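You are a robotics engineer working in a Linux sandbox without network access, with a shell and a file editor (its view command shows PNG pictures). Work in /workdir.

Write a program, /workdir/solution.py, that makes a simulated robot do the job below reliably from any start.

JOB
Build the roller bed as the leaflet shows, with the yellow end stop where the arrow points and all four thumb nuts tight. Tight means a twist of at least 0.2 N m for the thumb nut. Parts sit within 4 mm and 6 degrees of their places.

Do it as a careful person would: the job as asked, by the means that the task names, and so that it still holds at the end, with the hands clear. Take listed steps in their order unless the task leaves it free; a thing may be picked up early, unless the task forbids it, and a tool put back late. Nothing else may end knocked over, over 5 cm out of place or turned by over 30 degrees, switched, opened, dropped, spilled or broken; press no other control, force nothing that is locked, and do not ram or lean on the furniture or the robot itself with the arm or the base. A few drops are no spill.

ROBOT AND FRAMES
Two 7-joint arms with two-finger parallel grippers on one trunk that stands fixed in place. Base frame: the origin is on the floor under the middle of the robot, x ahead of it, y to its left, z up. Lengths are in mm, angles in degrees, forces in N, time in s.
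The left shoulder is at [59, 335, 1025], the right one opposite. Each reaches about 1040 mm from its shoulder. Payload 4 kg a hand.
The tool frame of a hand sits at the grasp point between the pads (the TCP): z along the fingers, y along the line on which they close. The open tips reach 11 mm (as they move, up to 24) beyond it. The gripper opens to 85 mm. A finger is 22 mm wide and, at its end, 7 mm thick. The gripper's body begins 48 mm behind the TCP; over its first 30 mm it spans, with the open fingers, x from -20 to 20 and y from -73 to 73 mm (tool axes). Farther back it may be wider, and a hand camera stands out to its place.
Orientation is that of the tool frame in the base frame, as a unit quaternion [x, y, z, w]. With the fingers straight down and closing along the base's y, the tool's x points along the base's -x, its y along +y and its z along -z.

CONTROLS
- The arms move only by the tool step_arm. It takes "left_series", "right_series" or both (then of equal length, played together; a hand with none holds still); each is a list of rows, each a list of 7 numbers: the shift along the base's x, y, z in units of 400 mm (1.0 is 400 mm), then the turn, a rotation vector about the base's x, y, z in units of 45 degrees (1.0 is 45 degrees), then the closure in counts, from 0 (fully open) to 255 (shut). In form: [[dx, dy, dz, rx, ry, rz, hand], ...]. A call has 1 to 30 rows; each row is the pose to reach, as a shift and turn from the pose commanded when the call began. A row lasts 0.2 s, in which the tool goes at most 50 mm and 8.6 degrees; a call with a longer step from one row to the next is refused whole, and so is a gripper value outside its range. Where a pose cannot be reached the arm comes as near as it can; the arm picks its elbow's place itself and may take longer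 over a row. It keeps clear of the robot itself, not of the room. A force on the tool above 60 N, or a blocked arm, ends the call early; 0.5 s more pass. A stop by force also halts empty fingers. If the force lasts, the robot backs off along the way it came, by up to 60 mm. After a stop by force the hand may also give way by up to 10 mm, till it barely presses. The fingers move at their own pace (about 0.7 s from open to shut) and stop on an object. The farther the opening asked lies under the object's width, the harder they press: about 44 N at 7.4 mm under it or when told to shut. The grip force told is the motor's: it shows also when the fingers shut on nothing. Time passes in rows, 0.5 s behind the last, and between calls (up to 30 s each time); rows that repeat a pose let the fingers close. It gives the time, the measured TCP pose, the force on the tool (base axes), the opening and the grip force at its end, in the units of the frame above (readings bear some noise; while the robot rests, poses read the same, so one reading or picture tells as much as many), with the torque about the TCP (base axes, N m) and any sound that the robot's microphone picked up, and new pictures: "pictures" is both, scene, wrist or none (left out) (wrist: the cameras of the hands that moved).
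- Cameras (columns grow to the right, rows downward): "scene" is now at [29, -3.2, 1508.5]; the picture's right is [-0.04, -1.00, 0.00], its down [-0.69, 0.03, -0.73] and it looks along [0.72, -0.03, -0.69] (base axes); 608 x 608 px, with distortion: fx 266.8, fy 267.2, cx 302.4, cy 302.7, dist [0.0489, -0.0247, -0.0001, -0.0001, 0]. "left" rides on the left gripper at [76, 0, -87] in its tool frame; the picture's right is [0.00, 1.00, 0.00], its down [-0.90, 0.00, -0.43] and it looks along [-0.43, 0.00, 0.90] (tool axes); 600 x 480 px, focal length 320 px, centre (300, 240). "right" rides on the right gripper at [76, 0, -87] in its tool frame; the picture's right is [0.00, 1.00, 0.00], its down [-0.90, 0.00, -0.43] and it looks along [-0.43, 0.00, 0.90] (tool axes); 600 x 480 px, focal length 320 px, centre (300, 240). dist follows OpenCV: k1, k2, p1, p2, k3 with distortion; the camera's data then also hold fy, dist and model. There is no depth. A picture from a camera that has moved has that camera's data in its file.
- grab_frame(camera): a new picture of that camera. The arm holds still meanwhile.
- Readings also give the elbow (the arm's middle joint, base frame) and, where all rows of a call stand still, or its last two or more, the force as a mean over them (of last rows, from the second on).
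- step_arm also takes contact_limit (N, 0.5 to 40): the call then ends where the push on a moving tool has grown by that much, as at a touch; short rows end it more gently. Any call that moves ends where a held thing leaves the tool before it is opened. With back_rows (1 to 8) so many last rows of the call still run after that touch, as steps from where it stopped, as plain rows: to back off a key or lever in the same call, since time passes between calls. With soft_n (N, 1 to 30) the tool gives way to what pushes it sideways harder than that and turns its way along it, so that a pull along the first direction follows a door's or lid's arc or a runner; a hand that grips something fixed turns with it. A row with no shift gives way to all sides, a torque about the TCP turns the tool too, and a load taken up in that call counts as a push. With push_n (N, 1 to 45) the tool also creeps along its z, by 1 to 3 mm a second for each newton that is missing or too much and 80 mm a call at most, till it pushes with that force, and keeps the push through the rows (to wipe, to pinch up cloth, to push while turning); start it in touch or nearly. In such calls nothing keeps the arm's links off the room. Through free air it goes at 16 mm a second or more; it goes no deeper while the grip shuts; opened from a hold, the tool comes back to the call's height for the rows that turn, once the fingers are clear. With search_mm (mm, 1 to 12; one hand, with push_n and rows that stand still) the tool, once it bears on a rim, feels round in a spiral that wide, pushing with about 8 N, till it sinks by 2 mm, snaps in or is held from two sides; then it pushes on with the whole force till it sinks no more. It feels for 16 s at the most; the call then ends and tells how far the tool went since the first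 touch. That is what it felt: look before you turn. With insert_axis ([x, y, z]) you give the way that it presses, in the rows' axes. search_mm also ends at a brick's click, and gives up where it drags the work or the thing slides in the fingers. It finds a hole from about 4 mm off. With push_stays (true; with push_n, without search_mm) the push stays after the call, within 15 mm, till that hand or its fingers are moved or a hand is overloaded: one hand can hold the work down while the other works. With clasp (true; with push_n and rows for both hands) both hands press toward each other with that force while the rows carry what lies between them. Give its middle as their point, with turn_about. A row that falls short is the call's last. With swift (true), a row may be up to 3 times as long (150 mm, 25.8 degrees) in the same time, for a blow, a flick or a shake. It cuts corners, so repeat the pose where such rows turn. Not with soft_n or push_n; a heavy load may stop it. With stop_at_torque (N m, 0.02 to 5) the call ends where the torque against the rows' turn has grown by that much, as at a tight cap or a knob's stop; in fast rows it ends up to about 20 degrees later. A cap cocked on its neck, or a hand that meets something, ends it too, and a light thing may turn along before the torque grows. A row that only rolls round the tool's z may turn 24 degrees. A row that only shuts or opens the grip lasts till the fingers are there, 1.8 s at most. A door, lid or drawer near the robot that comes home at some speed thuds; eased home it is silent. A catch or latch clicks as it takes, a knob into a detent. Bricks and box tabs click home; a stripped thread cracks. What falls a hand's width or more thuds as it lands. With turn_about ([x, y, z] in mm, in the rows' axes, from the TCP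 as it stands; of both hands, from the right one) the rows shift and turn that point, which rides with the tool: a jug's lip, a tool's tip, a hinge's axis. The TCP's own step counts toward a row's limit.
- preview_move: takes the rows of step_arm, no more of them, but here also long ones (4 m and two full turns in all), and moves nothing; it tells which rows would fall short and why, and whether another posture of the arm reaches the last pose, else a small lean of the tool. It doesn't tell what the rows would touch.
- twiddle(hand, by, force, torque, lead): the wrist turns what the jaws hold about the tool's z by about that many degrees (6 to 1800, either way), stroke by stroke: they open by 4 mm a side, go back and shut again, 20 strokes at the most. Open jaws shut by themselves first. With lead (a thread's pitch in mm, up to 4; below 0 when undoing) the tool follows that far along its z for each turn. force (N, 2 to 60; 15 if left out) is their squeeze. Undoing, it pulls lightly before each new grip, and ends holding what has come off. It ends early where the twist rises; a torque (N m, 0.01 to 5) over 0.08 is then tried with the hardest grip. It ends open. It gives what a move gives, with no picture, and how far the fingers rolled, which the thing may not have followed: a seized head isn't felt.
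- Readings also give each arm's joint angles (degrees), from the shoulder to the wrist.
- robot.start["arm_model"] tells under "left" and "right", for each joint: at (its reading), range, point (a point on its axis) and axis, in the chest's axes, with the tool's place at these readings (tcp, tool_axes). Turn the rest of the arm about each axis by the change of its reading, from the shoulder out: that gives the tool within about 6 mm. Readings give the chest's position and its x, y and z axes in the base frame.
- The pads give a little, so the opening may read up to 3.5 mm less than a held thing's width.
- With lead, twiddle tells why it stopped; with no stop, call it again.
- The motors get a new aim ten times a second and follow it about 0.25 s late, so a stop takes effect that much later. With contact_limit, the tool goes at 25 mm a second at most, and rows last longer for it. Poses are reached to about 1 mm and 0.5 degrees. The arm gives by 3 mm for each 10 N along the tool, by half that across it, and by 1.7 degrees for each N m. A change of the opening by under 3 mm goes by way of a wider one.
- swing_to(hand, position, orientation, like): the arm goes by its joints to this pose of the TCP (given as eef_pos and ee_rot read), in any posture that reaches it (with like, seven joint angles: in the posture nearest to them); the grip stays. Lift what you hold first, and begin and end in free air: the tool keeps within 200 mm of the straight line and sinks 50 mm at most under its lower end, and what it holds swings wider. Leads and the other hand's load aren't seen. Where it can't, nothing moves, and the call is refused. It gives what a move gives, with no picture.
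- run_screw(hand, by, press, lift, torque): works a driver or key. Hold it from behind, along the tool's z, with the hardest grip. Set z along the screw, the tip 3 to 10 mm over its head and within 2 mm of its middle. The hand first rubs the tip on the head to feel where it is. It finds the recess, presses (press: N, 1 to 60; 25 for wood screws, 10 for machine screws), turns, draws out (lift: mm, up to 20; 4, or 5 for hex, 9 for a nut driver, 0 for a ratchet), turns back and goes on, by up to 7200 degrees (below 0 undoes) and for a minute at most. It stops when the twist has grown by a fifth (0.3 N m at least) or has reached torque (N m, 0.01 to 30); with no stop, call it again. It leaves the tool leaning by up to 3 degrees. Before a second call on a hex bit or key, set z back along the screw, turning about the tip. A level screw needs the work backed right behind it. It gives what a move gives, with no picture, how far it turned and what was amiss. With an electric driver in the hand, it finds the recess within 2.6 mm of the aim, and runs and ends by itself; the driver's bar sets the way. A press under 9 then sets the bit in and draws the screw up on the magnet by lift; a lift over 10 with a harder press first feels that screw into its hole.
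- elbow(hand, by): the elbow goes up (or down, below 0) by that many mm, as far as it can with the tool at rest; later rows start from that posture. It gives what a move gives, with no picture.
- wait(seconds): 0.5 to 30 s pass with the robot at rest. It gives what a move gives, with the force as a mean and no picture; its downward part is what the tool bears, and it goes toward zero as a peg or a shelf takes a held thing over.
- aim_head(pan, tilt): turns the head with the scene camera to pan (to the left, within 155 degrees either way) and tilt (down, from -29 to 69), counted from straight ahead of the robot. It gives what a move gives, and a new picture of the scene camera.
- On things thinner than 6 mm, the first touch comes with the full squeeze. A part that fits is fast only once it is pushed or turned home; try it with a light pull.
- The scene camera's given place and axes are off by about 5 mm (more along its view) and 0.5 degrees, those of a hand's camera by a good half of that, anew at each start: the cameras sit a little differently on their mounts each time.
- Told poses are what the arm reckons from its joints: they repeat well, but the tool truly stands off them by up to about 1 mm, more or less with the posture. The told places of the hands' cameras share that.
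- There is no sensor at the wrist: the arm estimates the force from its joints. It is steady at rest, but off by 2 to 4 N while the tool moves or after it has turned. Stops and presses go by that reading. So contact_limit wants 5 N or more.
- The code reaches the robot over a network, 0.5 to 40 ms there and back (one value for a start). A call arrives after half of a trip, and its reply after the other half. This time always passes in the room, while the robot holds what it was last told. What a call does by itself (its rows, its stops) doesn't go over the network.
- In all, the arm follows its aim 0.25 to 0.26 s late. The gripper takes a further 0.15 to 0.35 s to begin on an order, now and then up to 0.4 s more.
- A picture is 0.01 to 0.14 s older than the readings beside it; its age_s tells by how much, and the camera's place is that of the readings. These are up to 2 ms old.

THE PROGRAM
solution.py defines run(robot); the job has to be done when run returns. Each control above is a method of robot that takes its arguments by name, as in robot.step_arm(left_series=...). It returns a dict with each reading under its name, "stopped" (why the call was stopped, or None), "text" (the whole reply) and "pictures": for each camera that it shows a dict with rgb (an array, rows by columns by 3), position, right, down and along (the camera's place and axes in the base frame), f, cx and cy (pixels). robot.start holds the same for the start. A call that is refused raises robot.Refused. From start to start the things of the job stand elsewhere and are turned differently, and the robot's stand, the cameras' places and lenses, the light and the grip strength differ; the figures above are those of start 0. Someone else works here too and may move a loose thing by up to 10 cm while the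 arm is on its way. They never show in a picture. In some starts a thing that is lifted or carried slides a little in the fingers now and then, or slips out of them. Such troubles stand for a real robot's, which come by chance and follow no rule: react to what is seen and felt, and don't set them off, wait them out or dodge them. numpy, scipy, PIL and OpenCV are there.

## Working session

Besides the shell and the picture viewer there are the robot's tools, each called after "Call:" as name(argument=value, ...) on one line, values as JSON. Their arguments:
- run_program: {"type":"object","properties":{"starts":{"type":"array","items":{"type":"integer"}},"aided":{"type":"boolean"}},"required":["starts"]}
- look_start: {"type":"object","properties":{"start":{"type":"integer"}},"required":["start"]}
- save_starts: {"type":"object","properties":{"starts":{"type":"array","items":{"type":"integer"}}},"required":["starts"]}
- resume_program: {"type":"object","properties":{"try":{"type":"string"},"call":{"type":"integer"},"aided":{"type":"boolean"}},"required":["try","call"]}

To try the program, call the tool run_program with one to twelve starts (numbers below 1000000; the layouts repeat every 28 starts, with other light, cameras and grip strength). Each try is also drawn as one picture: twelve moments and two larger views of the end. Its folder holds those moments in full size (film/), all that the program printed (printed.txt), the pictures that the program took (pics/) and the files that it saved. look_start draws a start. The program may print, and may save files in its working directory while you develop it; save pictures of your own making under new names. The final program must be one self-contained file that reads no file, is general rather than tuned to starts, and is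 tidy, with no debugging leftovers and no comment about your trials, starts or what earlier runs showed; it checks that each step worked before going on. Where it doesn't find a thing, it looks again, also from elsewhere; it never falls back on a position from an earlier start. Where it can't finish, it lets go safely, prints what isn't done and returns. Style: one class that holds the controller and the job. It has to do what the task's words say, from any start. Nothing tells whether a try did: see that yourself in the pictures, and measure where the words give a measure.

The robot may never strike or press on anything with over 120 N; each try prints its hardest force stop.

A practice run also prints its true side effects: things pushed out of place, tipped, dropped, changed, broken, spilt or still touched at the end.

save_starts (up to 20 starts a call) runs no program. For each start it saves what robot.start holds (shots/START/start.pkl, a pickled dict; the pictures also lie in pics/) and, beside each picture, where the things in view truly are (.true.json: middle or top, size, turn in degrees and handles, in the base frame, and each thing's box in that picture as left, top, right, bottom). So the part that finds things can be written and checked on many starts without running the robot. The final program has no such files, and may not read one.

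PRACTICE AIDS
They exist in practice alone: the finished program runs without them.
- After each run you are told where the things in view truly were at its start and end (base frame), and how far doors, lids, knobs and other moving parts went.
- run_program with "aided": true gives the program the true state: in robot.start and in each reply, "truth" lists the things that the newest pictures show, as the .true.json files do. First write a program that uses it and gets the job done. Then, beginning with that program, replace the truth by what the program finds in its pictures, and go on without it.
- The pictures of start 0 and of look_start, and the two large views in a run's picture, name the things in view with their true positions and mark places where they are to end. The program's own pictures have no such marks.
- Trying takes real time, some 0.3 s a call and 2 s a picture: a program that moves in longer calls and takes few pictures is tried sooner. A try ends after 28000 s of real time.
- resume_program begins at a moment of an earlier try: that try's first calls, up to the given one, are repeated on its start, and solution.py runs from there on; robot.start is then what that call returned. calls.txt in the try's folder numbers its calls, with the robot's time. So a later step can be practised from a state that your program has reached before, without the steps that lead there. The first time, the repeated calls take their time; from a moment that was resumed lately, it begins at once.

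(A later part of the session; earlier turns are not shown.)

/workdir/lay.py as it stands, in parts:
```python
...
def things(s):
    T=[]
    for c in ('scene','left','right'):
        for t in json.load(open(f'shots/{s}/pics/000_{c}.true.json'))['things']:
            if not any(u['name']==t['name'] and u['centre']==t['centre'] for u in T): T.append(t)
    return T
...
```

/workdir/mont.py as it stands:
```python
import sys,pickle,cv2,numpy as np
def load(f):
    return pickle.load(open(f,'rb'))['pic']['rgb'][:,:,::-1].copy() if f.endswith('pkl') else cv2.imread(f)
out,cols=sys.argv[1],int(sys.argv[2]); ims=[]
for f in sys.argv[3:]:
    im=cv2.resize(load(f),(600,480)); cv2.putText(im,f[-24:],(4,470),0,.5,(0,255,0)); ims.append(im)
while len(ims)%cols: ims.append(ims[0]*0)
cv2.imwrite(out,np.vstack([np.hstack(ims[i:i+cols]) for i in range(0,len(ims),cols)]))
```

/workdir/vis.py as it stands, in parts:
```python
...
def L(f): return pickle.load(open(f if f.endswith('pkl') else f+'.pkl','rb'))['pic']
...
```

View /workdir/pics/m.png

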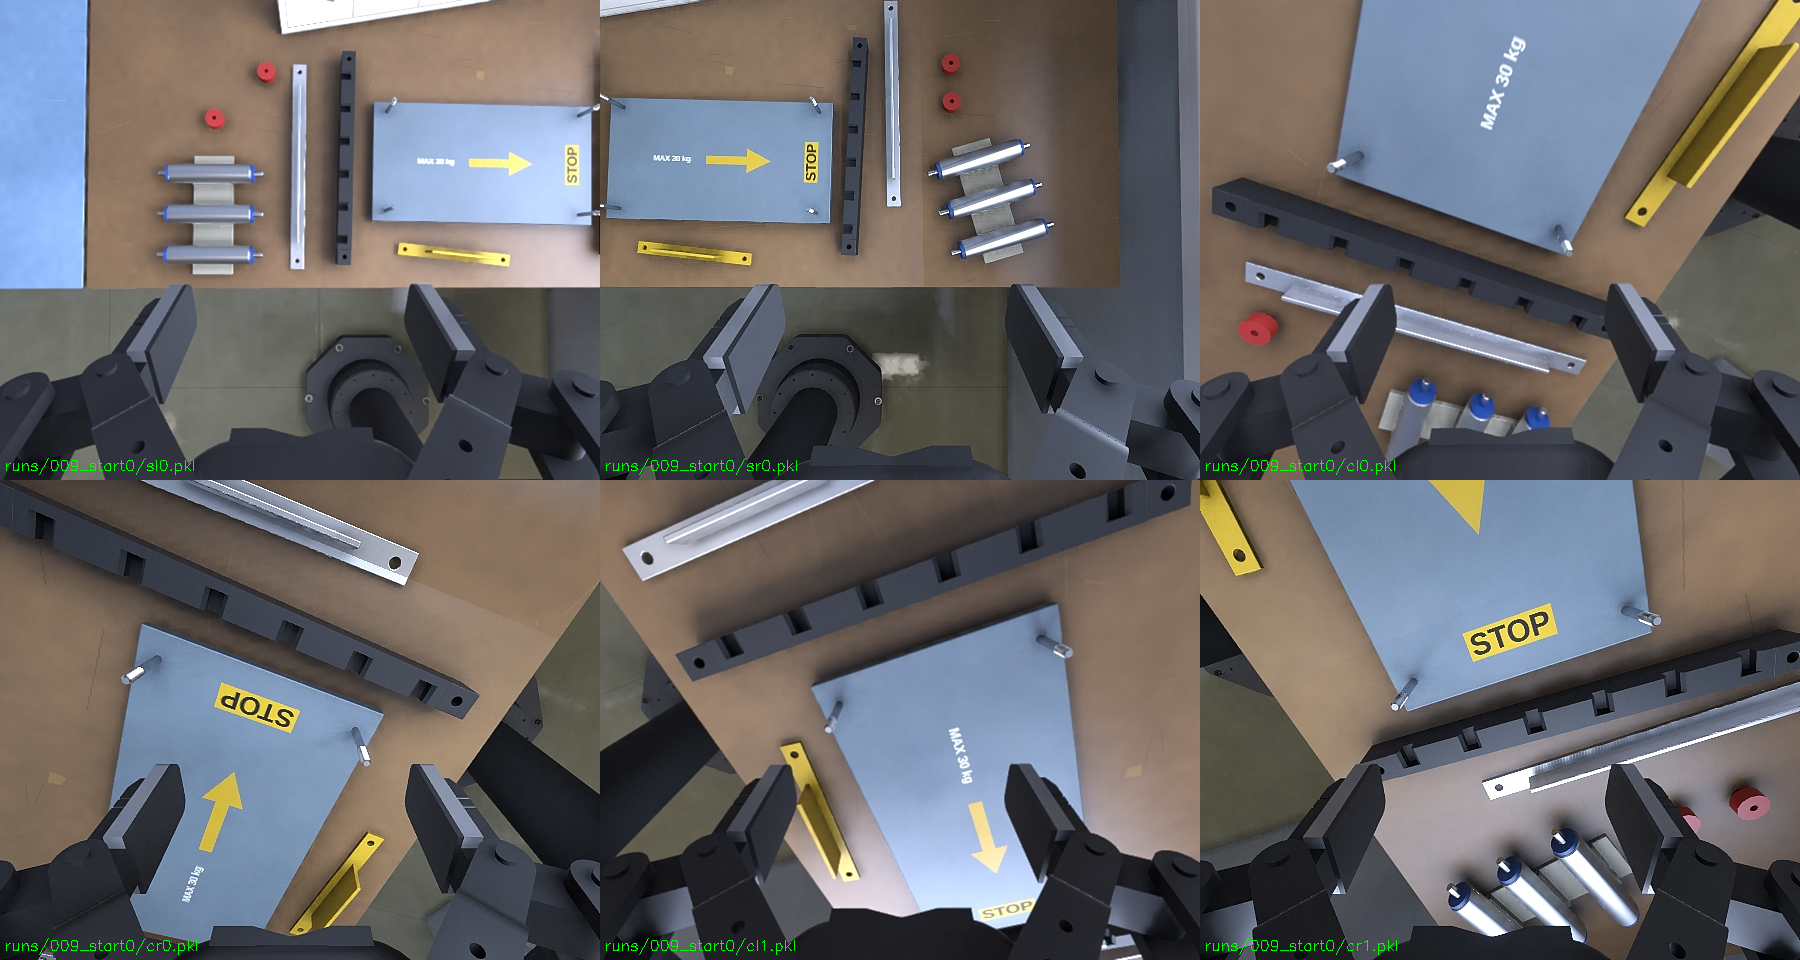

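View /workdir/start0/pics/000_scene.png

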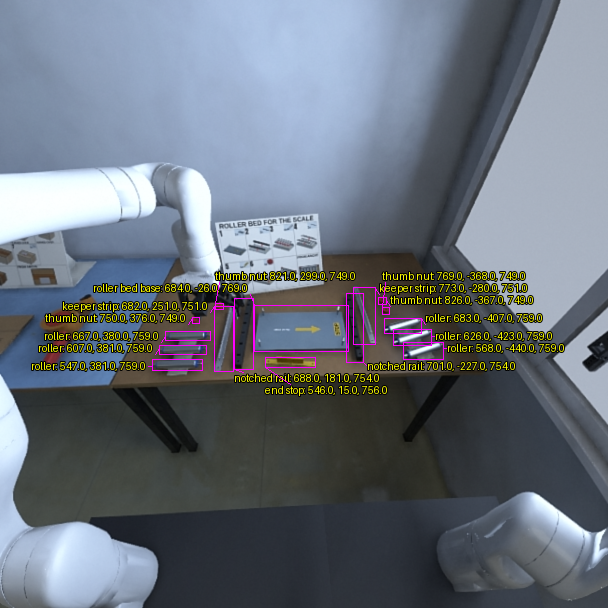

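```bash
cd /workdir && ls runs/006_start0 runs/005_start0 && python3 mont.py pics/m.png 3 runs/006_start0/{g150,g200,g255,stud_a,nut_a,roll_a}.pkl runs/007_start0/{stop_1,rail_1,drag_left}.pkl
```

```text
runs/005_start0:
base_a.pkl
calls.txt
film
film.png
l0.pkl
leaf0.pkl
leaf1.pkl
leaf2.pkl
leaf3.pkl
leaf4.pkl
leaf5.pkl
nut_a.pkl
pics
printed.txt
r0.pkl
rail_a.pkl
rail_b.pkl
rail_c.pkl
rail_d.pkl
rail_e.pkl
roll_a.pkl
rrail_a.pkl
rrail_b.pkl
solution.py
stop_a.pkl
stud_a.pkl
stud_b.pkl

runs/006_start0:
calls.txt
film
film.png
g150.pkl
g200.pkl
g255.pkl
grip.pkl
nut_a.pkl
pics
printed.txt
rail_e.pkl
roll_a.pkl
roll_b.pkl
solution.py
stop_a.pkl
stud_a.pkl
stud_b.pkl
stud_c.pkl
```

View /workdir/pics/m.png

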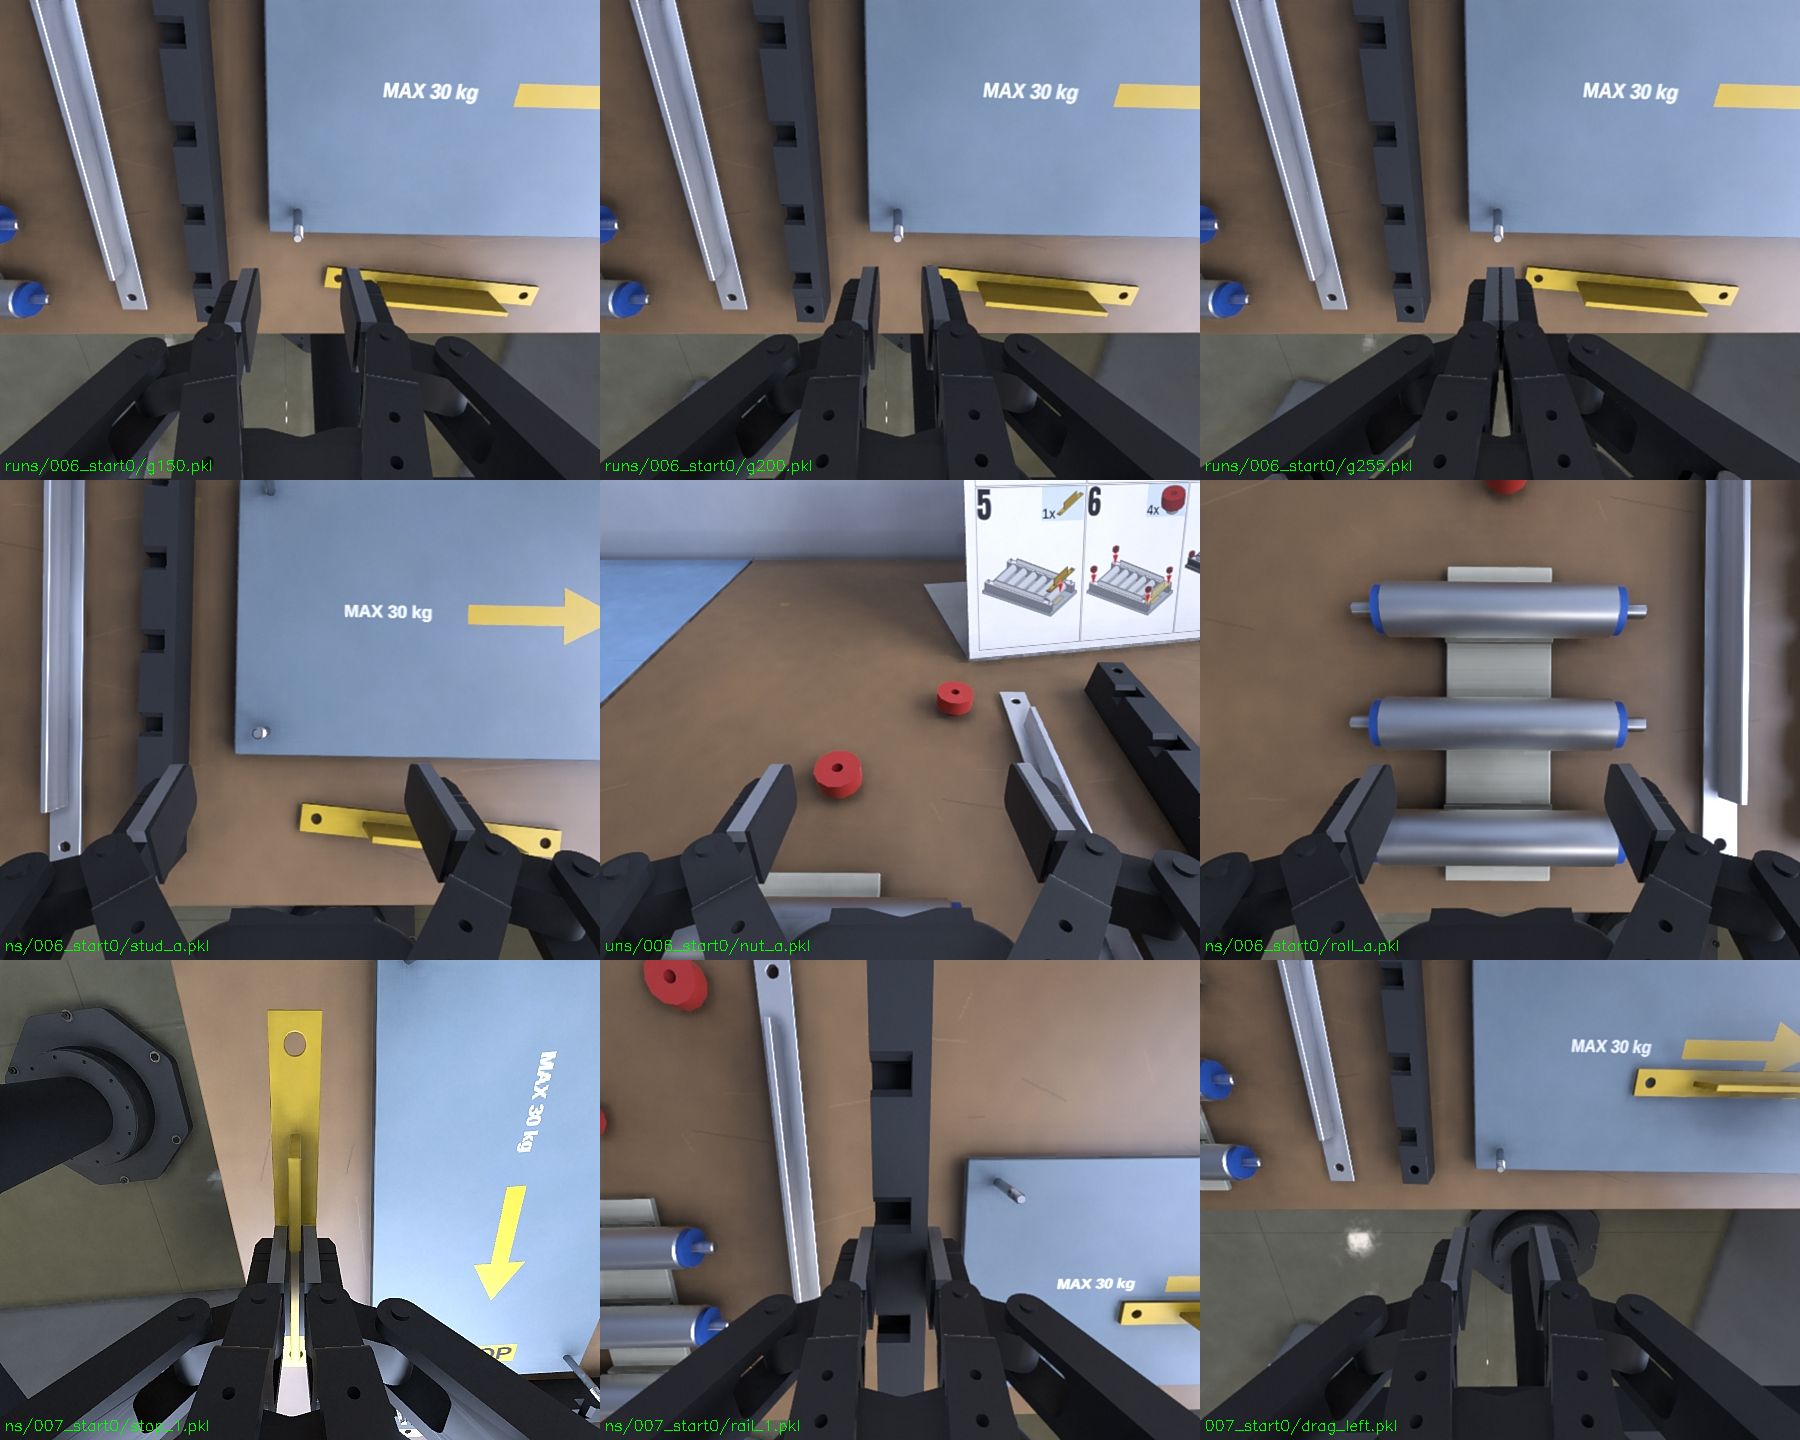

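```bash
mkdir -p /workdir/src && cd /workdir && cat > src/a_models.py <<'EOF'
"""Builds the roller bed: rails, rollers, keeper strips, end stop and thumb nuts, in the leaflet's order.

Parts are found and measured by fitting their edges to the pictures of the hand cameras.
Poses are 4 x 4 matrices, lengths in mm, angles in degrees. A part's frame lies in the middle
of its underside (a roller's on its axis), with x along its length and z up.
"""
from itertools import product
from types import SimpleNamespace

import cv2
import numpy as np
from numpy.linalg import inv, norm
from scipy.spatial.transform import Rotation

HANDS = {"left": 1, "right": -1}
SIGNS = (1, -1)
TABLE = 740.0                       # height of the work table
PLATE, RAIL, STRIP = 12.0, 28.0, 4.0  # heights of the base plate, a rail, and the strip of a keeper or stop
STUD_X, STUD_Y, STUD_TOP = 145.0, 75.0, 57.0
NOTCHES = (np.arange(6) - 2.5) * 48.0
ROLLER_RADIUS = 14.0


# ---------------------------------------------------------------- poses

def pose(x=0.0, y=0.0, z=0.0, yaw=0.0, pitch=0.0, roll=0.0):
    matrix = np.eye(4)
    matrix[:3, :3] = Rotation.from_euler("ZYX", [yaw, pitch, roll], degrees=True).as_matrix()
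    matrix[:3, 3] = x, y, z
    return matrix


def nudge(step):
    """The pose of a shift and a rotation vector."""
    matrix = pose(*step[:3])
    matrix[:3, :3] = Rotation.from_rotvec(step[3:], degrees=True).as_matrix()
    return matrix


def offset(start, end):
    """Shift and rotation vector from one pose to another, in the axes of the first."""
    change = inv(start) @ end
    return np.r_[change[:3, 3], Rotation.from_matrix(change[:3, :3]).as_rotvec(degrees=True)]


def carry(matrix, points):
    return points @ matrix[:3, :3].T + matrix[:3, 3]


def heading(matrix):
    return np.degrees(np.arctan2(-matrix[0, 1], matrix[1, 1]))


# ---------------------------------------------------------------- shapes
# An edge sample is a row of point, direction and radius. With a radius it stands for the
# outline of a cylinder round that point. A solid is convex, given as 14 bounding planes.

def line(start, end, count, radius=0.0):
    start, along = np.array(start, float), np.subtract(end, start)
    share = 0.05 + 0.9 * (np.arange(count) + 0.5) / count
    return np.c_[start + share[:, None] * along, np.tile([*along / norm(along), radius], (count, 1))]


def path(corners, z, spacing):
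    return np.vstack([line([*a, z], [*b, z], max(2, round(norm(np.subtract(b, a)) / spacing)))
                      for a, b in zip(corners, corners[1:])])


def rectangle(half_x, half_y, z, long_count, short_count, x=0.0):
    return np.vstack([side for s in SIGNS for side in (
        line([x - half_x, s * half_y, z], [x + half_x, s * half_y, z], long_count),
        line([x + s * half_x, -half_y, z], [x + s * half_x, half_y, z], short_count))])


def ring(centre, radius, count, axis=2):
    turn = np.arange(count) * 2 * np.pi / count
    u, v = np.delete(np.eye(3), axis, 0)
    cos, sin = np.cos(turn)[:, None], np.sin(turn)[:, None]
    return np.c_[centre + radius * (cos * u + sin * v), cos * v - sin * u, np.zeros(count)]


def rod(start, end, radius, count):
    return np.vstack([line(start, end, count, s * radius) for s in SIGNS])


def block(corner, opposite):
    low, high = np.minimum(corner, opposite), np.maximum(corner, opposite)
    return np.resize(np.r_[np.c_[np.eye(3), -high], np.c_[-np.eye(3), low]], (14, 4))


def drum(start, end, radius):
    along = np.subtract(end, start) / norm(np.subtract(end, start))
    sides = ring(np.zeros(3), 1.0, 12, np.argmax(abs(along)))[:, :3]
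    return np.r_[np.c_[sides, -sides @ start - 0.96 * radius], [[*along, -along @ end], [*-along, along @ start]]]


def shape(edges, solids, paint, colour):
    """A part's model; at the paint points it shows the given colour."""
    return SimpleNamespace(edges=np.vstack(edges), solids=np.array(solids), paint=np.array(paint, float), colour=colour)


def base_shape():
    arrow = [(-20, -6), (40, -6), (40, -18), (75, 0), (40, 18), (40, 6), (-20, 6), (-20, -6)]
    edges = [rectangle(165, 90, PLATE, 40, 24), path(arrow, PLATE, 6), rectangle(10, 30, PLATE, 3, 8, x=135)]
    solids = [block([-165, -90, 0], [165, 90, PLATE])]
    for x, y in product((STUD_X, -STUD_X), (STUD_Y, -STUD_Y)):
        edges += [rod([x, y, PLATE], [x, y, STUD_TOP - 3], 3, 7)]
        solids += [drum([x, y, PLATE], [x, y, STUD_TOP - 1], 3)]
    return shape(edges, solids, [(x, 0, PLATE) for x in range(-10, 61, 10)], "yellow")


def rail_shape():
    edges = [rectangle(157, 10, RAIL, 40, 6), rectangle(157, 10, 0, 24, 4)]
    edges += [ring([s * STUD_X, 0, RAIL], 3.5, 10) for s in SIGNS]
    edges += [path([(x - 7, 10), (x - 7, -4), (x + 7, -4), (x + 7, 10)], RAIL, 4) for x in NOTCHES]
    return shape(edges, [block([-157, -10, 0], [157, 10, RAIL])],
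                 [(x, y, RAIL) for x in range(-96, 97, 48) for y in (-5, 5)], "dark")


def strip_shape(length, width, hole, fin, height, colour):
    """A flat strip with a hole at each end and a fin along its middle; sizes are from the middle."""
    edges = [rectangle(length, width, STRIP, round(length / 4), 6), rectangle(fin, 2, height, round(fin / 5), 2)]
    edges += [ring([s * hole, 0, STRIP], 3.5, 12) for s in SIGNS]
    solids = [block([-length, -width, 0], [length, width, STRIP]), block([-fin, -2, STRIP], [fin, 2, height])]
    return shape(edges, solids, [(x, s * 6, STRIP) for x in np.linspace(-hole, hole, 9) for s in SIGNS], colour)


def roller_shape():
    edges = [rod([-58, 0, 0], [58, 0, 0], ROLLER_RADIUS, 24)]
    for s in SIGNS:
        edges += [ring([s * 60, 0, 0], 12.7, 20, 0), ring([s * 63.5, 0, 0], 12.5, 20, 0),
                  ring([s * 77, 0, 0], 3, 6, 0), rod([s * 66, 0, 0], [s * 77, 0, 0], 3, 4)]
    solids = [drum([-r, 0, 0], [r, 0, 0], radius) for r, radius in ((59, ROLLER_RADIUS), (63.5, 12.5), (77, 3))]
    return shape(edges, solids, np.vstack([ring([s * 62.5, 0, 0], 12.4, 12, 0)[:, :3] for s in SIGNS]), "blue")


def nut_shape():
    edges = [ring([0, 0, 18], 13.2, 24), ring([0, 0, 7], 13.2, 24), ring([0, 0, 18], 3.1, 10),
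             rod([0, 0, 8], [0, 0, 17], 13.2, 3)]
    solids = [drum([0, 0, 7], [0, 0, 18], 13.2), drum([0, 0, 0], [0, 0, 7], 7)]
    return shape(edges, solids, ring([0, 0, 18], 9, 8)[:, :3], "red")


SHAPES = {"base": base_shape(), "rail": rail_shape(), "roller": roller_shape(), "nut": nut_shape(),
          "keeper": strip_shape(157, 10, STUD_X, 118, 22, "bright"),
          "stop": strip_shape(85, 9, STUD_Y, 45, 32, "yellow")}


def fingertip(opening):
    """How far the fingers reach beyond the TCP."""
    return 24.2 - 13.0 * ((opening - 8.0) / 77.0) ** 2


def gripper_solids(opening):
    gap, tip = opening / 2, fingertip(opening)
    solids = [block([-38, -45, -160], [38, 45, -48])]
    for s in SIGNS:
        solids += [block([-11, s * gap, tip - 20], [11, s * (gap + 7.5), tip]),
                   block([-11, s * gap, tip - 40], [11, s * (gap + 14), tip - 18]),
                   block([-20, s * min(gap, 22), -60], [20, s * (gap + 30), tip - 38]),
                   block([-20, s * 20, -110], [20, s * (55 + gap / 2.3), -40])]
    return np.array(solids)


def hidden(points, eye, solids):
    """Which points a solid hides from the eye."""
    depth = solids[..., :3] @ points.T + solids[..., 3:] + 0.2
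    change = solids[..., :3] @ (eye - points).T + 1e-9
    crossing = -depth / change
    enter = np.where(change < 0, crossing, 0).max(1)
    leave = np.where(change > 0, crossing, 1).min(1)
    return (np.maximum(enter, 0) < np.minimum(leave, 1)).any(0)


def clearance(points, solids):
    """About how far the nearest point lies outside the solids."""
    return (solids[..., :3] @ points.T + solids[..., 3:]).max(1).min()
EOF
cat > src/b_vision.py <<'EOF'


FLAT = np.array([30, 30, 0.3, 0.1, 0.1, 15])     # how far each figure of a pose may be off: a part that lies flat
MOUNT = np.array([2.5, 2.5, 4, 0.4, 0.4, 0.4])   # a camera on its hand
TOLD = np.array([0.4, 0.4, 0.4, 0.06, 0.06, 0.06])  # a hand's told pose


class RollerBedBuilder:
    def __init__(self, robot):
        self.robot = robot
        self.parts = []
        self.mounts = {hand: SimpleNamespace(pose=np.eye(4)) for hand in HANDS}

    # ------------------------------------------------------------ measuring in pictures

    def view_of(self, hand, picture, opening):
        camera = pose(*picture["position"])
        camera[:3, :3] = Rotation.from_matrix(np.c_[picture["right"], picture["down"], picture["along"]]).as_matrix()
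        image = cv2.GaussianBlur((np.asarray(picture["rgb"], np.float32) / 255) ** 0.7, (0, 0), 0.7)
        return SimpleNamespace(pose=camera, mount=self.mounts[hand], tool=camera @ inv(CAMERA), opening=opening,
                               image=image, focal=picture["f"], centre=np.array([picture["cx"], picture["cy"]]) - 0.5)

    @staticmethod
    def pixels(view, points):
        seen = carry(inv(view.pose @ view.mount.pose), points)
        return seen[..., :2] / np.maximum(seen[..., 2:], 1) * view.focal + view.centre

    def in_sight(self, view, part, points):
        """Which of these points of a part are in the picture, with nothing in front of them."""
        points = carry(part.pose, points)
        pixels = self.pixels(view, points)
        inside = (abs(pixels - view.centre) < view.centre - 5).all(1)
        solids = [SHAPES[p.kind].solids @ inv(p.pose) for p in [part] + [p for p in self.parts if p is not part]]
        solids.append((gripper_solids(view.opening) - [0, 0, 0, 1.5]) @ inv(view.tool))
        inside[inside] = ~hidden(points[inside], (view.pose @ view.mount.pose)[:3, 3], np.vstack(solids))
        return inside

    @staticmethod
    def outline(edges, eye):
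        """The points of edge samples, those of cylinders as the eye sees them."""
        points, along, radius = edges[:, :3], edges[:, 3:6], edges[:, 6:]
        toward = np.cross(along, np.cross(eye - points, along))
        distance = norm(toward, axis=1, keepdims=True) + 1e-6
        sine = np.minimum(abs(radius) / distance, 1)
        return points + (abs(radius) * sine * toward + radius * np.sqrt(1 - sine ** 2) * np.cross(along, toward)) / distance

    def visible_edges(self, view, part):
        edges = SHAPES[part.kind].edges
        eye = (inv(part.pose) @ view.pose @ view.mount.pose)[:3, 3]
        return edges[self.in_sight(view, part, self.outline(edges, eye))]

    def match(self, view, part, edges, reach):
        """Looks across each edge sample for the edge in the picture, within reach pixels.

        Gives how far off it lies, how clear it is (0 to 1), and how a step of the part and a step
        of the camera would move the sample."""
        placed = inv(view.pose @ view.mount.pose) @ part.pose
        points = self.outline(edges, inv(placed)[:3, 3])
        seen = carry(placed, points)
        plane = np.cross(seen, edges[:, 3:6] @ placed[:3, :3].T)
        plane /= norm(plane[:, :2], axis=1, keepdims=True) + 1e-9
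        across = plane[:, None, None, :2]
        steps = np.arange(-reach - 1, reach + 1.01, 0.5)
        grid = (self.pixels(view, carry(part.pose, points))[:, None, None] + steps[:, None, None] * across
                + np.array([[-1], [0], [1]]) * across[..., ::-1] * [1, -1])
        profile = cv2.remap(view.image, grid.reshape(len(edges), -1, 2).astype(np.float32), None, cv2.INTER_LINEAR,
                            borderMode=cv2.BORDER_REPLICATE).reshape(len(edges), -1, 3, 3).mean(2)
        slope = norm(profile[:, 2:] - profile[:, :-2], axis=2)
        before, middle, after, steps = slope[:, :-2], slope[:, 1:-1], slope[:, 2:], steps[2:-2]
        peaks = middle * (middle >= before) * (middle > after)
        best = np.arange(len(edges)), (np.sqrt(peaks) * np.exp(-(steps / reach) ** 2)).argmax(1)
        bend = np.minimum(before[best] - 2 * middle[best] + after[best], -1e-6)
        miss = steps[best[1]] + np.clip(0.25 * (before[best] - after[best]) / bend, -0.5, 0.5)
        pull = plane * view.focal / seen[:, 2:]
        part_pull = pull @ placed[:3, :3]
        return SimpleNamespace(miss=miss, clear=np.clip((peaks[best] - 0.008) / 0.03, 0, 1),
                               by_part=np.c_[part_pull, np.radians(np.cross(points, part_pull))],
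                               by_camera=-np.c_[pull, np.radians(np.cross(seen, pull))])

    def fit(self, views, loose, reaches=(6, 4, 3, 2, 2)):
        """Adjusts the poses of parts, camera mounts or views till the parts' edges meet those in the pictures.

        loose pairs each of these things with how far its pose may be off."""
        column = {id(thing): slice(6 * i, 6 * i + 6) for i, (thing, _) in enumerate(loose)}
        first = [thing.pose for thing, _ in loose]
        stiffness = np.concatenate([slack for _, slack in loose]) ** -2.0
        sightings = [(view, part, self.visible_edges(view, part))
                     for view in views for part, _ in loose if hasattr(part, "kind")]
        for reach in reaches:
            normal = np.diag(stiffness)
            drive = stiffness * np.concatenate([offset(thing.pose, was) for (thing, _), was in zip(loose, first)])
            for view, part, edges in sightings:
                if len(edges) < 5:
                    continue
                found = self.match(view, part, edges, reach)
                weight = found.clear / (1 + (found.miss / (0.25 * reach)) ** 2) * 5 / reach ** 2
                effect = np.zeros((len(edges), len(drive)))
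                effect[:, column[id(part)]] = found.by_part
                for thing in (view, view.mount):
                    if id(thing) in column:
                        effect[:, column[id(thing)]] = found.by_camera
                normal += effect.T @ (effect * weight[:, None])
                drive += effect.T @ (weight * found.miss)
            step = np.linalg.solve(normal, drive)
            for thing, _ in loose:
                thing.pose = thing.pose @ nudge(step[column[id(thing)]])

    def agreement(self, view, part):
        """The shares of a part's lengthwise and of its other edges that the picture shows in their places."""
        edges = self.visible_edges(view, part)
        if len(edges) < 10:
            return np.zeros(2)
        found = self.match(view, part, edges, 2)
        met = (abs(found.miss) < 1.2) * np.minimum(2 * found.clear, 1)
        lengthwise = abs(edges[:, 3]) > 0.8
        return np.array([met[group].sum() / (group.sum() + 2) for group in (lengthwise, ~lengthwise)])

    def colours(self, view, part):
        paint = SHAPES[part.kind].paint
        paint = paint[self.in_sight(view, part, paint)]
        if not len(paint):
            return None
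        column, row = np.rint(self.pixels(view, carry(part.pose, paint))).astype(int).T
        red, green, blue = np.log(view.image[row, column] + 0.02).T
        return np.array([np.median(red + blue - 2 * green), np.percentile(blue - red, 70), np.median(green) - np.log(np.median(view.image[:280,:, 1]))])

    def likely_poses(self, view, kind, resting, middle, span, count):
        """Where, within span of a middle, the outline of a part that rests so best matches the picture."""
        cell, bins = 2.0, 12
        edges = SHAPES[kind].edges
        above = carry(inv(resting), np.array([0, 0, 1e5]))
        points = self.outline(edges, above)
        along = edges[:, 3:6] @ resting[:3, :3].T
        keep = ~hidden(points, above, SHAPES[kind].solids) & (abs(along[:, 2]) < 0.5)
        points, along = carry(resting, points[keep]), along[keep]
        lengthwise = abs(edges[keep, 3]) > 0.8
        weights = np.where(lengthwise, 0.5 / lengthwise.sum(), 0.5 / (~lengthwise).sum()).astype(np.float32)
        size = norm(points[:, :2], axis=1).max()
        rim, inner = int(size / cell) + 2, int(span / cell)
        axis = np.arange(-inner - rim, inner + rim + 1) * cell
        levels = np.round(points[:, 2] / 4)
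        answers = {}
        for level in set(levels):
            height = points[levels == level, 2].mean()
            grid = np.stack(np.broadcast_arrays(middle[0] + axis[:, None], middle[1] + axis, height), -1)
            flat = cv2.remap(view.image, self.pixels(view, grid).astype(np.float32), None, cv2.INTER_LINEAR,
                             borderMode=cv2.BORDER_REPLICATE)
            by_x, by_y = cv2.Sobel(flat, -1, 0, 1, scale=0.125), cv2.Sobel(flat, -1, 1, 0, scale=0.125)
            slopes = [norm(by_y * np.cos(a) - by_x * np.sin(a), axis=2) for a in np.arange(bins) * np.pi / bins]
            answers[level] = [cv2.dilate(np.clip((slopes[i] - 2 * slopes[i - bins // 2] - 0.004) / 0.03, 0, 1)
                                         .astype(np.float32), None) for i in range(bins)]
        best, best_yaw = np.zeros((2, 2 * inner + 1, 2 * inner + 1), np.float32)
        for yaw in np.arange(0, 180, np.degrees(2.5 * cell / size)):
            turn = pose(yaw=yaw)
            places = np.rint(carry(turn, points)[:, :2] / cell).astype(int) + rim
            ways = np.rint((np.arctan2(along[:, 1], along[:, 0]) + np.radians(yaw)) / np.pi * bins).astype(int) % bins
            score = np.zeros_like(best)
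            for (i, j), level, way, weight in zip(places, levels, ways, weights):
                score += weight * answers[level][way][i:i + len(best), j:j + len(best)]
            best_yaw[score > best] = yaw
            np.maximum(best, score, out=best)
        best = cv2.GaussianBlur(best, (0, 0), 0.6)
        poses = []
        for _ in range(count):
            i, j = np.unravel_index(best.argmax(), best.shape)
            poses.append((pose(middle[0] + axis[rim + i], middle[1] + axis[rim + j], 0, best_yaw[i, j]) @ resting, best[i,j]))
            best[max(i - 4, 0):i + 5, max(j - 4, 0):j + 5] = 0
        return poses
EOF
cat > t1.py <<'EOF'
import pickle,sys,time
exec(open('src/a_models.py').read()); 
from vis import L
p=pickle.load(open('runs/009_start0/sl0.pkl','rb')); T=pose(*p['pose'][0]); T[:3,:3]=Rotation.from_quat(p['pose'][1]).as_matrix(); p=p['pic']
C=pose(*p['position']);C[:3,:3]=np.c_[p['right'],p['down'],p['along']]
np.set_printoptions(precision=3,suppress=True)
for s in (0,1,6,8,13):
  for n in ('sl0','cr1'):
    p=pickle.load(open(f'runs/009_start{s}/{n}.pkl','rb')); T=pose(*p['pose'][0]); T[:3,:3]=Rotation.from_quat(p['pose'][1]).as_matrix(); p=p['pic']
    C=pose(*p['position']);C[:3,:3]=Rotation.from_matrix(np.c_[p['right'],p['down'],p['along']]).as_matrix()
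    M=inv(T)@C; print(s,n,M[:3,3],Rotation.from_matrix(M[:3,:3]).as_euler('ZYX',degrees=True),p['f'])
EOF
python3 t1.py
```

```text
0 sl0 [ 76.458   0.309 -86.283] [ 90.054  -0.104 -25.533] 319.5
0 cr1 [ 76.263  -0.829 -86.576] [ 89.933  -0.011 -25.412] 319.5
1 sl0 [ 75.743   0.21  -86.197] [ 90.036   0.038 -25.556] 319.5
1 cr1 [ 76.226  -0.435 -86.9  ] [ 90.108  -0.002 -25.543] 319.5
6 sl0 [ 76.158   0.389 -86.346] [ 90.069  -0.043 -25.458] 319.5
6 cr1 [ 75.825  -0.334 -86.7  ] [ 90.006  -0.056 -25.385] 319.5
8 sl0 [ 75.878  -0.197 -86.242] [ 90.025   0.06  -25.453] 319.5
8 cr1 [ 76.576   0.821 -86.4  ] [ 90.085  -0.027 -25.527] 319.5
13 sl0 [ 75.955  -0.204 -86.685] [ 89.82   -0.018 -25.281] 319.5
13 cr1 [ 77.056   0.457 -86.561] [ 89.872   0.081 -25.522] 319.5
```

```bash
cd /workdir && python3 - <<'EOF'
s=open('src/a_models.py').read()
s=s.replace('''def fingertip(opening):''','''CAMERA = pose(76, 0, -86.5, yaw=90, roll=-25.5)  # a hand camera in its tool's frame


def fingertip(opening):''')
open('src/a_models.py','w').write(s)
EOF
cat > dv.py <<'EOF'
import pickle,sys,time
exec(open('/workdir/src/a_models.py').read()); exec(open('/workdir/src/b_vision.py').read())
from vis import L
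from lay import things
np.set_printoptions(precision=2,suppress=True,linewidth=160)
NAMES={'roller bed base':'base','notched rail':'rail','keeper strip':'keeper','roller':'roller','end stop':'stop','thumb nut':'nut'}
def draw(job,view,parts,scale=2,grip=True):
    im=cv2.resize((np.clip(view.image,0,1)*255).astype(np.uint8)[:,:,::-1],None,fx=scale,fy=scale,interpolation=cv2.INTER_CUBIC)
    for part in parts:
        e=job.visible_edges(view,part)
        if len(e)<1: continue
        m=job.match(view,part,e,2)
        eye=(inv(part.pose)@view.pose@view.mount.pose)[:3,3]
        uv=job.pixels(view,carry(part.pose,job.outline(e,eye)))
        for q,o,c in zip(uv,m.miss,m.clear):
            cv2.circle(im,tuple((((q+.5)*scale-.5)*16).astype(int)),16,(0,255,0) if c>.3 and abs(o)<.7 else (0,200,255) if c>.3 and abs(o)<1.2 else (0,0,255),-1,cv2.LINE_AA,4)
    return im
EOF
cat > t2.py <<'EOF'
from dv import *
for s in map(int,sys.argv[1:]):
  T=[t for t in things(s) if t['name'] in NAMES]
  for hand,n,y in(('left','sl0',250),('right','sr0',-290)):
    job=RollerBedBuilder(None); v=job.view_of(hand,L(f'runs/009_start{s}/{n}'),85)
    for kind in SHAPES:
        t0=time.time()
        C=job.likely_poses(v,kind,pose(z=TABLE+(18.8 if kind=='roller' else 0)),(720,y),290,6); t1=time.time()-t0
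        for P,sc in C:
            best=None
            for flip in (0,180) if kind in('rail','base') else (0,):
                p=SimpleNamespace(kind=kind,pose=P@pose(yaw=flip)); job.fit([v],[(p,FLAT*[1,1,10,1,1,1])])
                a=job.agreement(v,p)
                if best is None or a.sum()>best[0].sum(): best=a,p
            a,p=best
            d=min(norm(p.pose[:2,3]-t['centre'][:2]) for t in T if NAMES[t['name']]==kind)
            if d<10 or a.mean()>.45: print(s,hand,kind,'OK ' if d<10 else 'bad',round(float(sc),2),a,job.colours(v,p),p.pose[:3,3].round(),round(heading(p.pose)),round(d,1),round(t1,2))
EOF
python3 t2.py 0 6
```

```text
0 left base OK  0.74 [0.98 0.97] [-0.38 -0.36  0.45] [687. -24. 729.] -91 3.2 0.7
0 left base bad 0.72 [0.66 0.37] [0.   0.19 0.38] [687.  26. 730.] 89 52.3 0.7
0 left base bad 0.62 [0.54 0.43] [-0.01  0.02  0.14] [589. 408. 735.] -89 443.9 0.7
0 left rail OK  0.84 [0.94 0.68] [ 0.07  0.17 -0.34] [689. 184. 734.] -1 3.1 0.86
0 left rail bad 0.72 [0.8  0.46] [ 0.07  0.17 -0.35] [734. 183. 739.] -1 45.7 0.86
0 left rail bad 0.67 [0.71 0.27] [ 0.07  0.17 -0.32] [655. 185. 734.] -1 33.0 0.86
0 left rail bad 0.65 [0.8  0.36] [ 0.07  0.17 -0.33] [641. 185. 737.] -1 46.7 0.86
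0 left rail bad 0.64 [0.82 0.22] [0.06 0.16 0.2 ] [685. 253. 739.] -1 72.0 0.86
0 left roller OK  0.92 [0.78 0.79] [ 0.22  0.64 -0.21] [667. 381. 755.] 90 1.4 0.29
0 left roller OK  0.89 [0.83 0.81] [ 0.2   0.57 -0.22] [607. 382. 755.] 90 0.9 0.29
0 left roller OK  0.88 [0.91 0.83] [ 0.21  0.54 -0.2 ] [548. 382. 754.] 90 1.6 0.29
0 left roller bad 0.87 [0.51 0.49] [ 0.04 -0.06 -0.15] [595. 189. 758.] 177 192.3 0.29
0 left roller bad 0.85 [0.68 0.33] [ 0.06  0.15 -0.43] [736. 186. 758.] 179 205.8 0.29
0 left roller bad 0.84 [0.66 0.37] [ 0.07  0.15 -0.39] [687. 188. 760.] 179 193.2 0.29
0 left nut OK  0.98 [0.82 0.92] [ 0.75 -0.64 -0.37] [749. 377. 739.] 0 1.7 0.12
0 left nut OK  0.97 [0.91 0.94] [ 0.74 -0.62 -0.35] [818. 301. 739.] 43 3.3 0.12
0 left nut bad 0.74 [0.66 0.85] [ 0.07  0.15 -0.27] [545. 187. 739.] 174 278.7 0.12
0 left nut bad 0.7 [0.61 0.61] [0.05 0.1  0.37] [539. 255. 740.] 22 243.1 0.12
0 left nut bad 0.7 [0.73 0.58] [ 0.07  0.16 -0.4 ] [835. 179. 740.] 22 120.6 0.12
0 left keeper OK  0.93 [0.99 0.75] [0.06 0.15 0.22] [683. 253. 734.] -1 2.1 0.69
0 left keeper bad 0.73 [0.62 0.57] [ 0.06  0.17 -0.34] [690. 182. 743.] 179 69.9 0.69
0 left keeper bad 0.72 [0.52 0.42] [0.05 0.11 0.05] [683. 263. 739.] 4 12.1 0.69
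0 left keeper bad 0.72 [0.39 0.87] [ 0.02 -0.01 -0.12] [682. 277. 741.] 9 26.3 0.69
0 left keeper bad 0.7 [0.39 0.63] [ 0.05  0.1  -0.23] [685. 218. 737.] 14 33.6 0.69
0 left keeper bad 0.66 [0.56 0.58] [-0.24 -0.21  0.11] [556.  89. 734.] 84 205.0 0.69
0 left stop OK  0.93 [0.96 0.77] [-0.33 -0.41  0.25] [549.  19. 735.] 84 4.6 0.28
0 left stop bad 0.76 [0.6  0.43] [ 0.06  0.17 -0.35] [693. 182. 741.] -1 221.9 0.28
0 left stop bad 0.72 [0.58 0.44] [0.05 0.11 0.12] [612. 262. 741.] 6 255.6 0.28
0 left stop bad 0.7 [0.77 0.44] [0.06 0.15 0.25] [612. 253. 741.] 179 247.2 0.28
0 right base OK  0.75 [0.98 0.95] [-0.6  -0.73  0.51] [687. -22. 741.] -91 5.1 0.67
0 right base bad 0.6 [0.76 0.36] [-0.58 -0.69  0.52] [686. -42. 740.] -91 16.0 0.67
0 right base bad 0.57 [0.76 0.3 ] [-0.6  -0.75  0.52] [686. -66. 739.] 89 40.3 0.67
0 right base OK  0.56 [0.36 0.66] [-0.4  -0.4   0.51] [681. -21. 741.] -89 5.6 0.67
0 right base bad 0.55 [0.79 0.3 ] [-0.6  -0.73  0.51] [688.  -1. 739.] -91 25.0 0.67
0 right rail OK  0.85 [0.96 0.88] [ 0.04  0.18 -0.22] [ 704. -223.  741.] -3 5.1 0.84
0 right rail bad 0.7 [0.8  0.49] [ 0.04  0.18 -0.2 ] [ 656. -220.  739.] -3 45.4 0.84
0 right rail bad 0.66 [0.81 0.35] [ 0.05  0.19 -0.26] [ 750. -224.  737.] -3 49.2 0.84
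0 right rail bad 0.65 [0.74 0.45] [ 0.04  0.18 -0.22] [ 690. -222.  741.] -3 12.5 0.84
0 right rail bad 0.65 [0.84 0.37] [0.04 0.18 0.25] [ 773. -277.  739.] -179 88.0 0.84
0 right rail bad 0.64 [0.74 0.43] [ 0.05  0.18 -0.23] [ 718. -223.  740.] -3 17.2 0.84
0 right roller bad 0.88 [0.5  0.56] [ 0.05  0.06 -0.24] [ 610. -217.  755.] -3 203.5 0.31
0 right roller OK  0.88 [0.83 0.9 ] [ 0.16  0.53 -0.17] [ 687. -403.  756.] 106 5.6 0.31
0 right roller OK  0.86 [0.88 0.88] [ 0.16  0.58 -0.16] [ 571. -437.  756.] 106 4.4 0.31
0 right roller OK  0.85 [0.89 0.88] [ 0.15  0.54 -0.14] [ 629. -420.  756.] 106 4.3 0.31
0 right roller bad 0.81 [0.62 0.45] [ 0.05  0.11 -0.4 ] [ 793. -225.  762.] 177 212.6 0.31
0 right roller bad 0.79 [0.62 0.52] [ 0.05  0.16 -0.24] [ 655. -219.  762.] 176 190.3 0.31
0 right nut OK  0.99 [0.9  0.95] [ 0.75 -0.66 -0.41] [ 773. -364.  740.] 65 5.3 0.12
0 right nut OK  0.96 [0.9  0.92] [ 0.75 -0.65 -0.44] [ 830. -363.  739.] 87 5.6 0.12
0 right nut bad 0.84 [0.67 0.55] [-0.39 -0.36  0.42] [ 668. -156.  740.] 130 235.2 0.12
0 right nut bad 0.8 [0.62 0.59] [-0.51 -0.51  0.42] [ 701. -157.  740.] 109 221.9 0.12
0 right nut bad 0.76 [0.77 0.6 ] [-0.37 -0.47  0.47] [ 688. -158.  739.] 65 225.3 0.12
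0 right nut bad 0.73 [0.65 0.83] [ 0.04  0.17 -0.15] [ 558. -214.  740.] 130 261.0 0.12
0 right keeper OK  0.95 [0.99 0.9 ] [0.04 0.17 0.31] [ 776. -276.  740.] 1 5.0 0.7
0 right keeper OK  0.69 [0.92 0.43] [0.04 0.17 0.34] [ 768. -277.  740.] 1 6.3 0.7
0 right keeper bad 0.68 [0.63 0.6 ] [ 0.05  0.18 -0.23] [ 703. -219.  741.] 177 92.7 0.7
0 right keeper bad 0.67 [0.46 0.78] [ 0.03  0.14 -0.19] [ 782. -245.  737.] 168 36.6 0.7
0 right keeper bad 0.66 [0.51 0.6 ] [0.03 0.11 0.16] [ 776. -267.  740.] 5 13.1 0.7
0 right keeper bad 0.65 [0.41 0.6 ] [ 0.05  0.17 -0.31] [ 719. -216.  741.] 176 83.3 0.7
0 right stop bad 0.75 [0.55 0.66] [0.   0.2  0.34] [ 690. -402.  739.] 106 441.3 0.31
0 right stop bad 0.72 [0.89 0.63] [0.05 0.17 0.39] [ 705. -278.  740.] 1 333.2 0.31
0 right stop bad 0.71 [0.96 0.47] [0.05 0.18 0.28] [ 846. -275.  741.] 1 417.9 0.31
6 left base bad 0.6 [0.68 0.26] [-0.01  0.27  0.35] [691.   6. 742.] 95 43.0 0.68
6 left base OK  0.59 [0.98 0.95] [-0.47 -0.59  0.39] [695. -35. 741.] -85 4.5 0.68
6 left base bad 0.59 [0.78 0.27] [-0.47 -0.59  0.39] [693. -13. 742.] -85 24.3 0.68
6 left base bad 0.54 [0.74 0.16] [-0.44  0.1   0.39] [692.   1. 741.] -85 38.1 0.68
6 left rail OK  0.78 [0.86 0.71] [ 0.02  0.22 -0.41] [750. 167. 743.] -1 4.3 0.86
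6 left rail bad 0.66 [0.94 0.37] [0.01 0.19 0.21] [745. 234. 741.] 2 69.4 0.86
6 left rail bad 0.63 [0.82 0.49] [0.01 0.19 0.22] [734. 234. 738.] -178 69.7 0.86
6 left rail bad 0.59 [0.75 0.44] [0.01 0.19 0.23] [758. 235. 739.] -178 70.8 0.86
6 left rail bad 0.57 [0.45 0.56] [ 0.01  0.21 -0.48] [750. 176. 743.] 178 11.6 0.86
6 left rail bad 0.57 [0.83 0.25] [ 0.    0.22 -0.43] [797. 166. 738.] -1 51.3 0.86
6 left roller OK  0.88 [0.79 0.75] [ 0.14  0.43 -0.05] [565. 348. 755.] 93 4.7 0.32
6 left roller OK  0.87 [0.81 0.92] [ 0.15  0.58 -0.13] [685. 352. 762.] 93 3.1 0.32
6 left roller OK  0.85 [0.91 0.86] [ 0.15  0.57 -0.11] [624. 348. 761.] 93 2.8 0.32
6 left roller bad 0.68 [0.39 0.66] [0.01 0.19 0.72] [626. 302. 759.] 3 45.0 0.32
6 left nut bad 0.9 [0.86 0.94] [ 0.69 -0.59 -0.35] [794. 396. 741.] 0 111.4 0.12
6 left nut OK  0.88 [0.9  0.94] [ 0.69 -0.61 -0.35] [840. 296. 740.] 87 5.7 0.12
6 left nut bad 0.78 [0.36 0.7 ] [0.01 0.17 0.48] [601. 227. 739.] 22 243.2 0.12
6 left nut bad 0.65 [0.43 0.56] [0.01 0.17 0.34] [885. 240. 740.] 22 73.0 0.12
6 left nut bad 0.64 [0.48 0.45] [0.   0.19 0.39] [630. 301. 740.] 87 205.5 0.12
6 left keeper OK  0.91 [0.96 0.87] [0.01 0.18 0.23] [746. 233. 745.] 2 3.6 0.67
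6 left keeper bad 0.65 [0.91 0.47] [0.01 0.18 0.24] [756. 233. 742.] 2 13.5 0.67
6 left keeper OK  0.65 [0.91 0.4 ] [0.01 0.18 0.22] [739. 233. 742.] 2 3.9 0.67
6 left keeper bad 0.62 [0.6  0.53] [ 0.    0.21 -0.4 ] [750. 162. 741.] 179 70.1 0.67
6 left keeper OK  0.61 [0.47 0.44] [0.01 0.16 0.22] [747. 225. 741.] 0 8.1 0.67
6 left keeper bad 0.61 [0.45 0.45] [0.   0.16 0.08] [746. 242. 741.] 6 10.9 0.67
6 left stop bad 0.77 [0.67 0.71] [0.01 0.18 0.27] [675. 229. 738.] 0 372.9 0.32
6 left stop bad 0.75 [0.73 0.62] [0.01 0.19 0.19] [821. 236. 741.] 3 450.3 0.32
6 left stop bad 0.7 [0.41 0.49] [ 0.    0.23 -0.44] [810. 162. 741.] 179 386.7 0.32
6 left stop bad 0.67 [0.41 0.63] [-0.01  0.14  0.17] [574. 297. 739.] 111 418.5 0.32
6 left stop bad 0.65 [0.57 0.42] [0.01 0.16 0.22] [675. 237. 741.] 7 380.1 0.32
6 right base OK  0.75 [0.98 0.93] [-0.54 -0.74  0.44] [690. -35. 741.] -85 1.7 0.68
6 right base bad 0.62 [0.78 0.33] [-0.53 -0.73  0.44] [689. -15. 741.] -85 21.8 0.68
6 right base bad 0.52 [0.76 0.3 ] [-0.52 -0.73  0.45] [692. -55. 740.] -85 18.4 0.68
6 right rail OK  0.76 [0.94 0.69] [ 0.01  0.16 -0.31] [ 712. -239.  741.] -2 1.8 0.92
6 right rail bad 0.63 [0.86 0.29] [0.03 0.14 0.36] [ 695. -284.  741.] 0 46.6 0.92
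6 right rail bad 0.61 [0.84 0.28] [0.03 0.14 0.38] [ 679. -284.  741.] 0 54.5 0.92
6 right rail bad 0.58 [0.81 0.39] [ 0.01  0.16 -0.35] [ 759. -241.  737.] -2 45.8 0.92
6 right rail bad 0.57 [0.74 0.21] [0.02 0.14 0.37] [ 703. -284.  737.] -180 44.0 0.92
6 right rail bad 0.56 [0.81 0.35] [ 0.02  0.16 -0.3 ] [ 665. -237.  742.] -2 48.6 0.92
6 right roller OK  0.82 [0.67 0.79] [ 0.13  0.47 -0.11] [ 635. -434.  759.] 103 1.5 0.32
6 right roller OK  0.82 [0.65 0.79] [ 0.16  0.57 -0.09] [ 693. -421.  759.] 103 1.4 0.32
6 right roller OK  0.82 [0.82 0.81] [ 0.15  0.54 -0.04] [ 576. -448.  758.] 103 0.6 0.32
6 right roller bad 0.73 [0.53 0.4 ] [ 0.02 -0.02 -0.25] [ 619. -234.  757.] -3 202.1 0.32
6 right roller bad 0.7 [0.68 0.36] [-0.19 -0.29  0.19] [ 553. -110.  758.] 80 335.4 0.32
6 right nut OK  0.92 [0.9  0.92] [ 0.68 -0.59 -0.29] [ 782. -400.  740.] 87 1.6 0.12
6 right nut OK  0.88 [0.9  0.95] [ 0.73 -0.65 -0.39] [ 887. -336.  739.] 87 1.4 0.12
6 right nut bad 0.84 [0.48 0.7 ] [-0.49 -0.57  0.35] [ 685. -170.  739.] 109 250.3 0.12
6 right nut bad 0.77 [0.76 0.68] [-0.52 -0.49  0.33] [ 717. -167.  740.] 130 240.3 0.12
6 right nut bad 0.73 [0.42 0.51] [0.01 0.09 0.62] [ 549. -285.  740.] 163 259.6 0.12
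6 right nut bad 0.71 [0.67 0.7 ] [-0.42 -0.56  0.34] [ 708. -168.  739.] 130 243.9 0.12
6 right keeper OK  0.91 [0.94 0.83] [0.03 0.13 0.39] [ 694. -284.  742.] 0 2.0 0.74
6 right keeper bad 0.65 [0.87 0.41] [0.03 0.14 0.4 ] [ 685. -284.  740.] 0 10.4 0.74
6 right keeper bad 0.64 [0.64 0.62] [ 0.02  0.15 -0.35] [ 712. -237.  741.] 178 51.3 0.74
6 right keeper OK  0.63 [0.85 0.3 ] [0.03 0.14 0.37] [ 703. -284.  741.] 0 8.4 0.74
6 right keeper bad 0.62 [0.42 0.54] [0.02 0.12 0.21] [ 693. -275.  741.] 4 10.1 0.74
6 right keeper bad 0.61 [0.35 0.62] [ 0.01  0.1  -0.24] [ 693. -265.  743.] 8 20.2 0.74
6 right stop OK  0.88 [0.93 0.88] [-0.45 -0.63  0.36] [ 545. -119.  741.] 79 1.9 0.33
6 right stop bad 0.72 [0.72 0.39] [0.04 0.16 0.59] [ 699. -425.  740.] 103 340.9 0.33
6 right stop bad 0.7 [0.53 0.37] [0.04 0.18 0.31] [ 638. -440.  739.] 103 331.8 0.33
6 right stop bad 0.69 [0.76 0.47] [0.03 0.13 0.41] [ 622. -284.  742.] 0 180.2 0.33
6 right stop bad 0.67 [0.64 0.4 ] [0.03 0.14 0.36] [ 765. -282.  741.] 0 272.1 0.33
```

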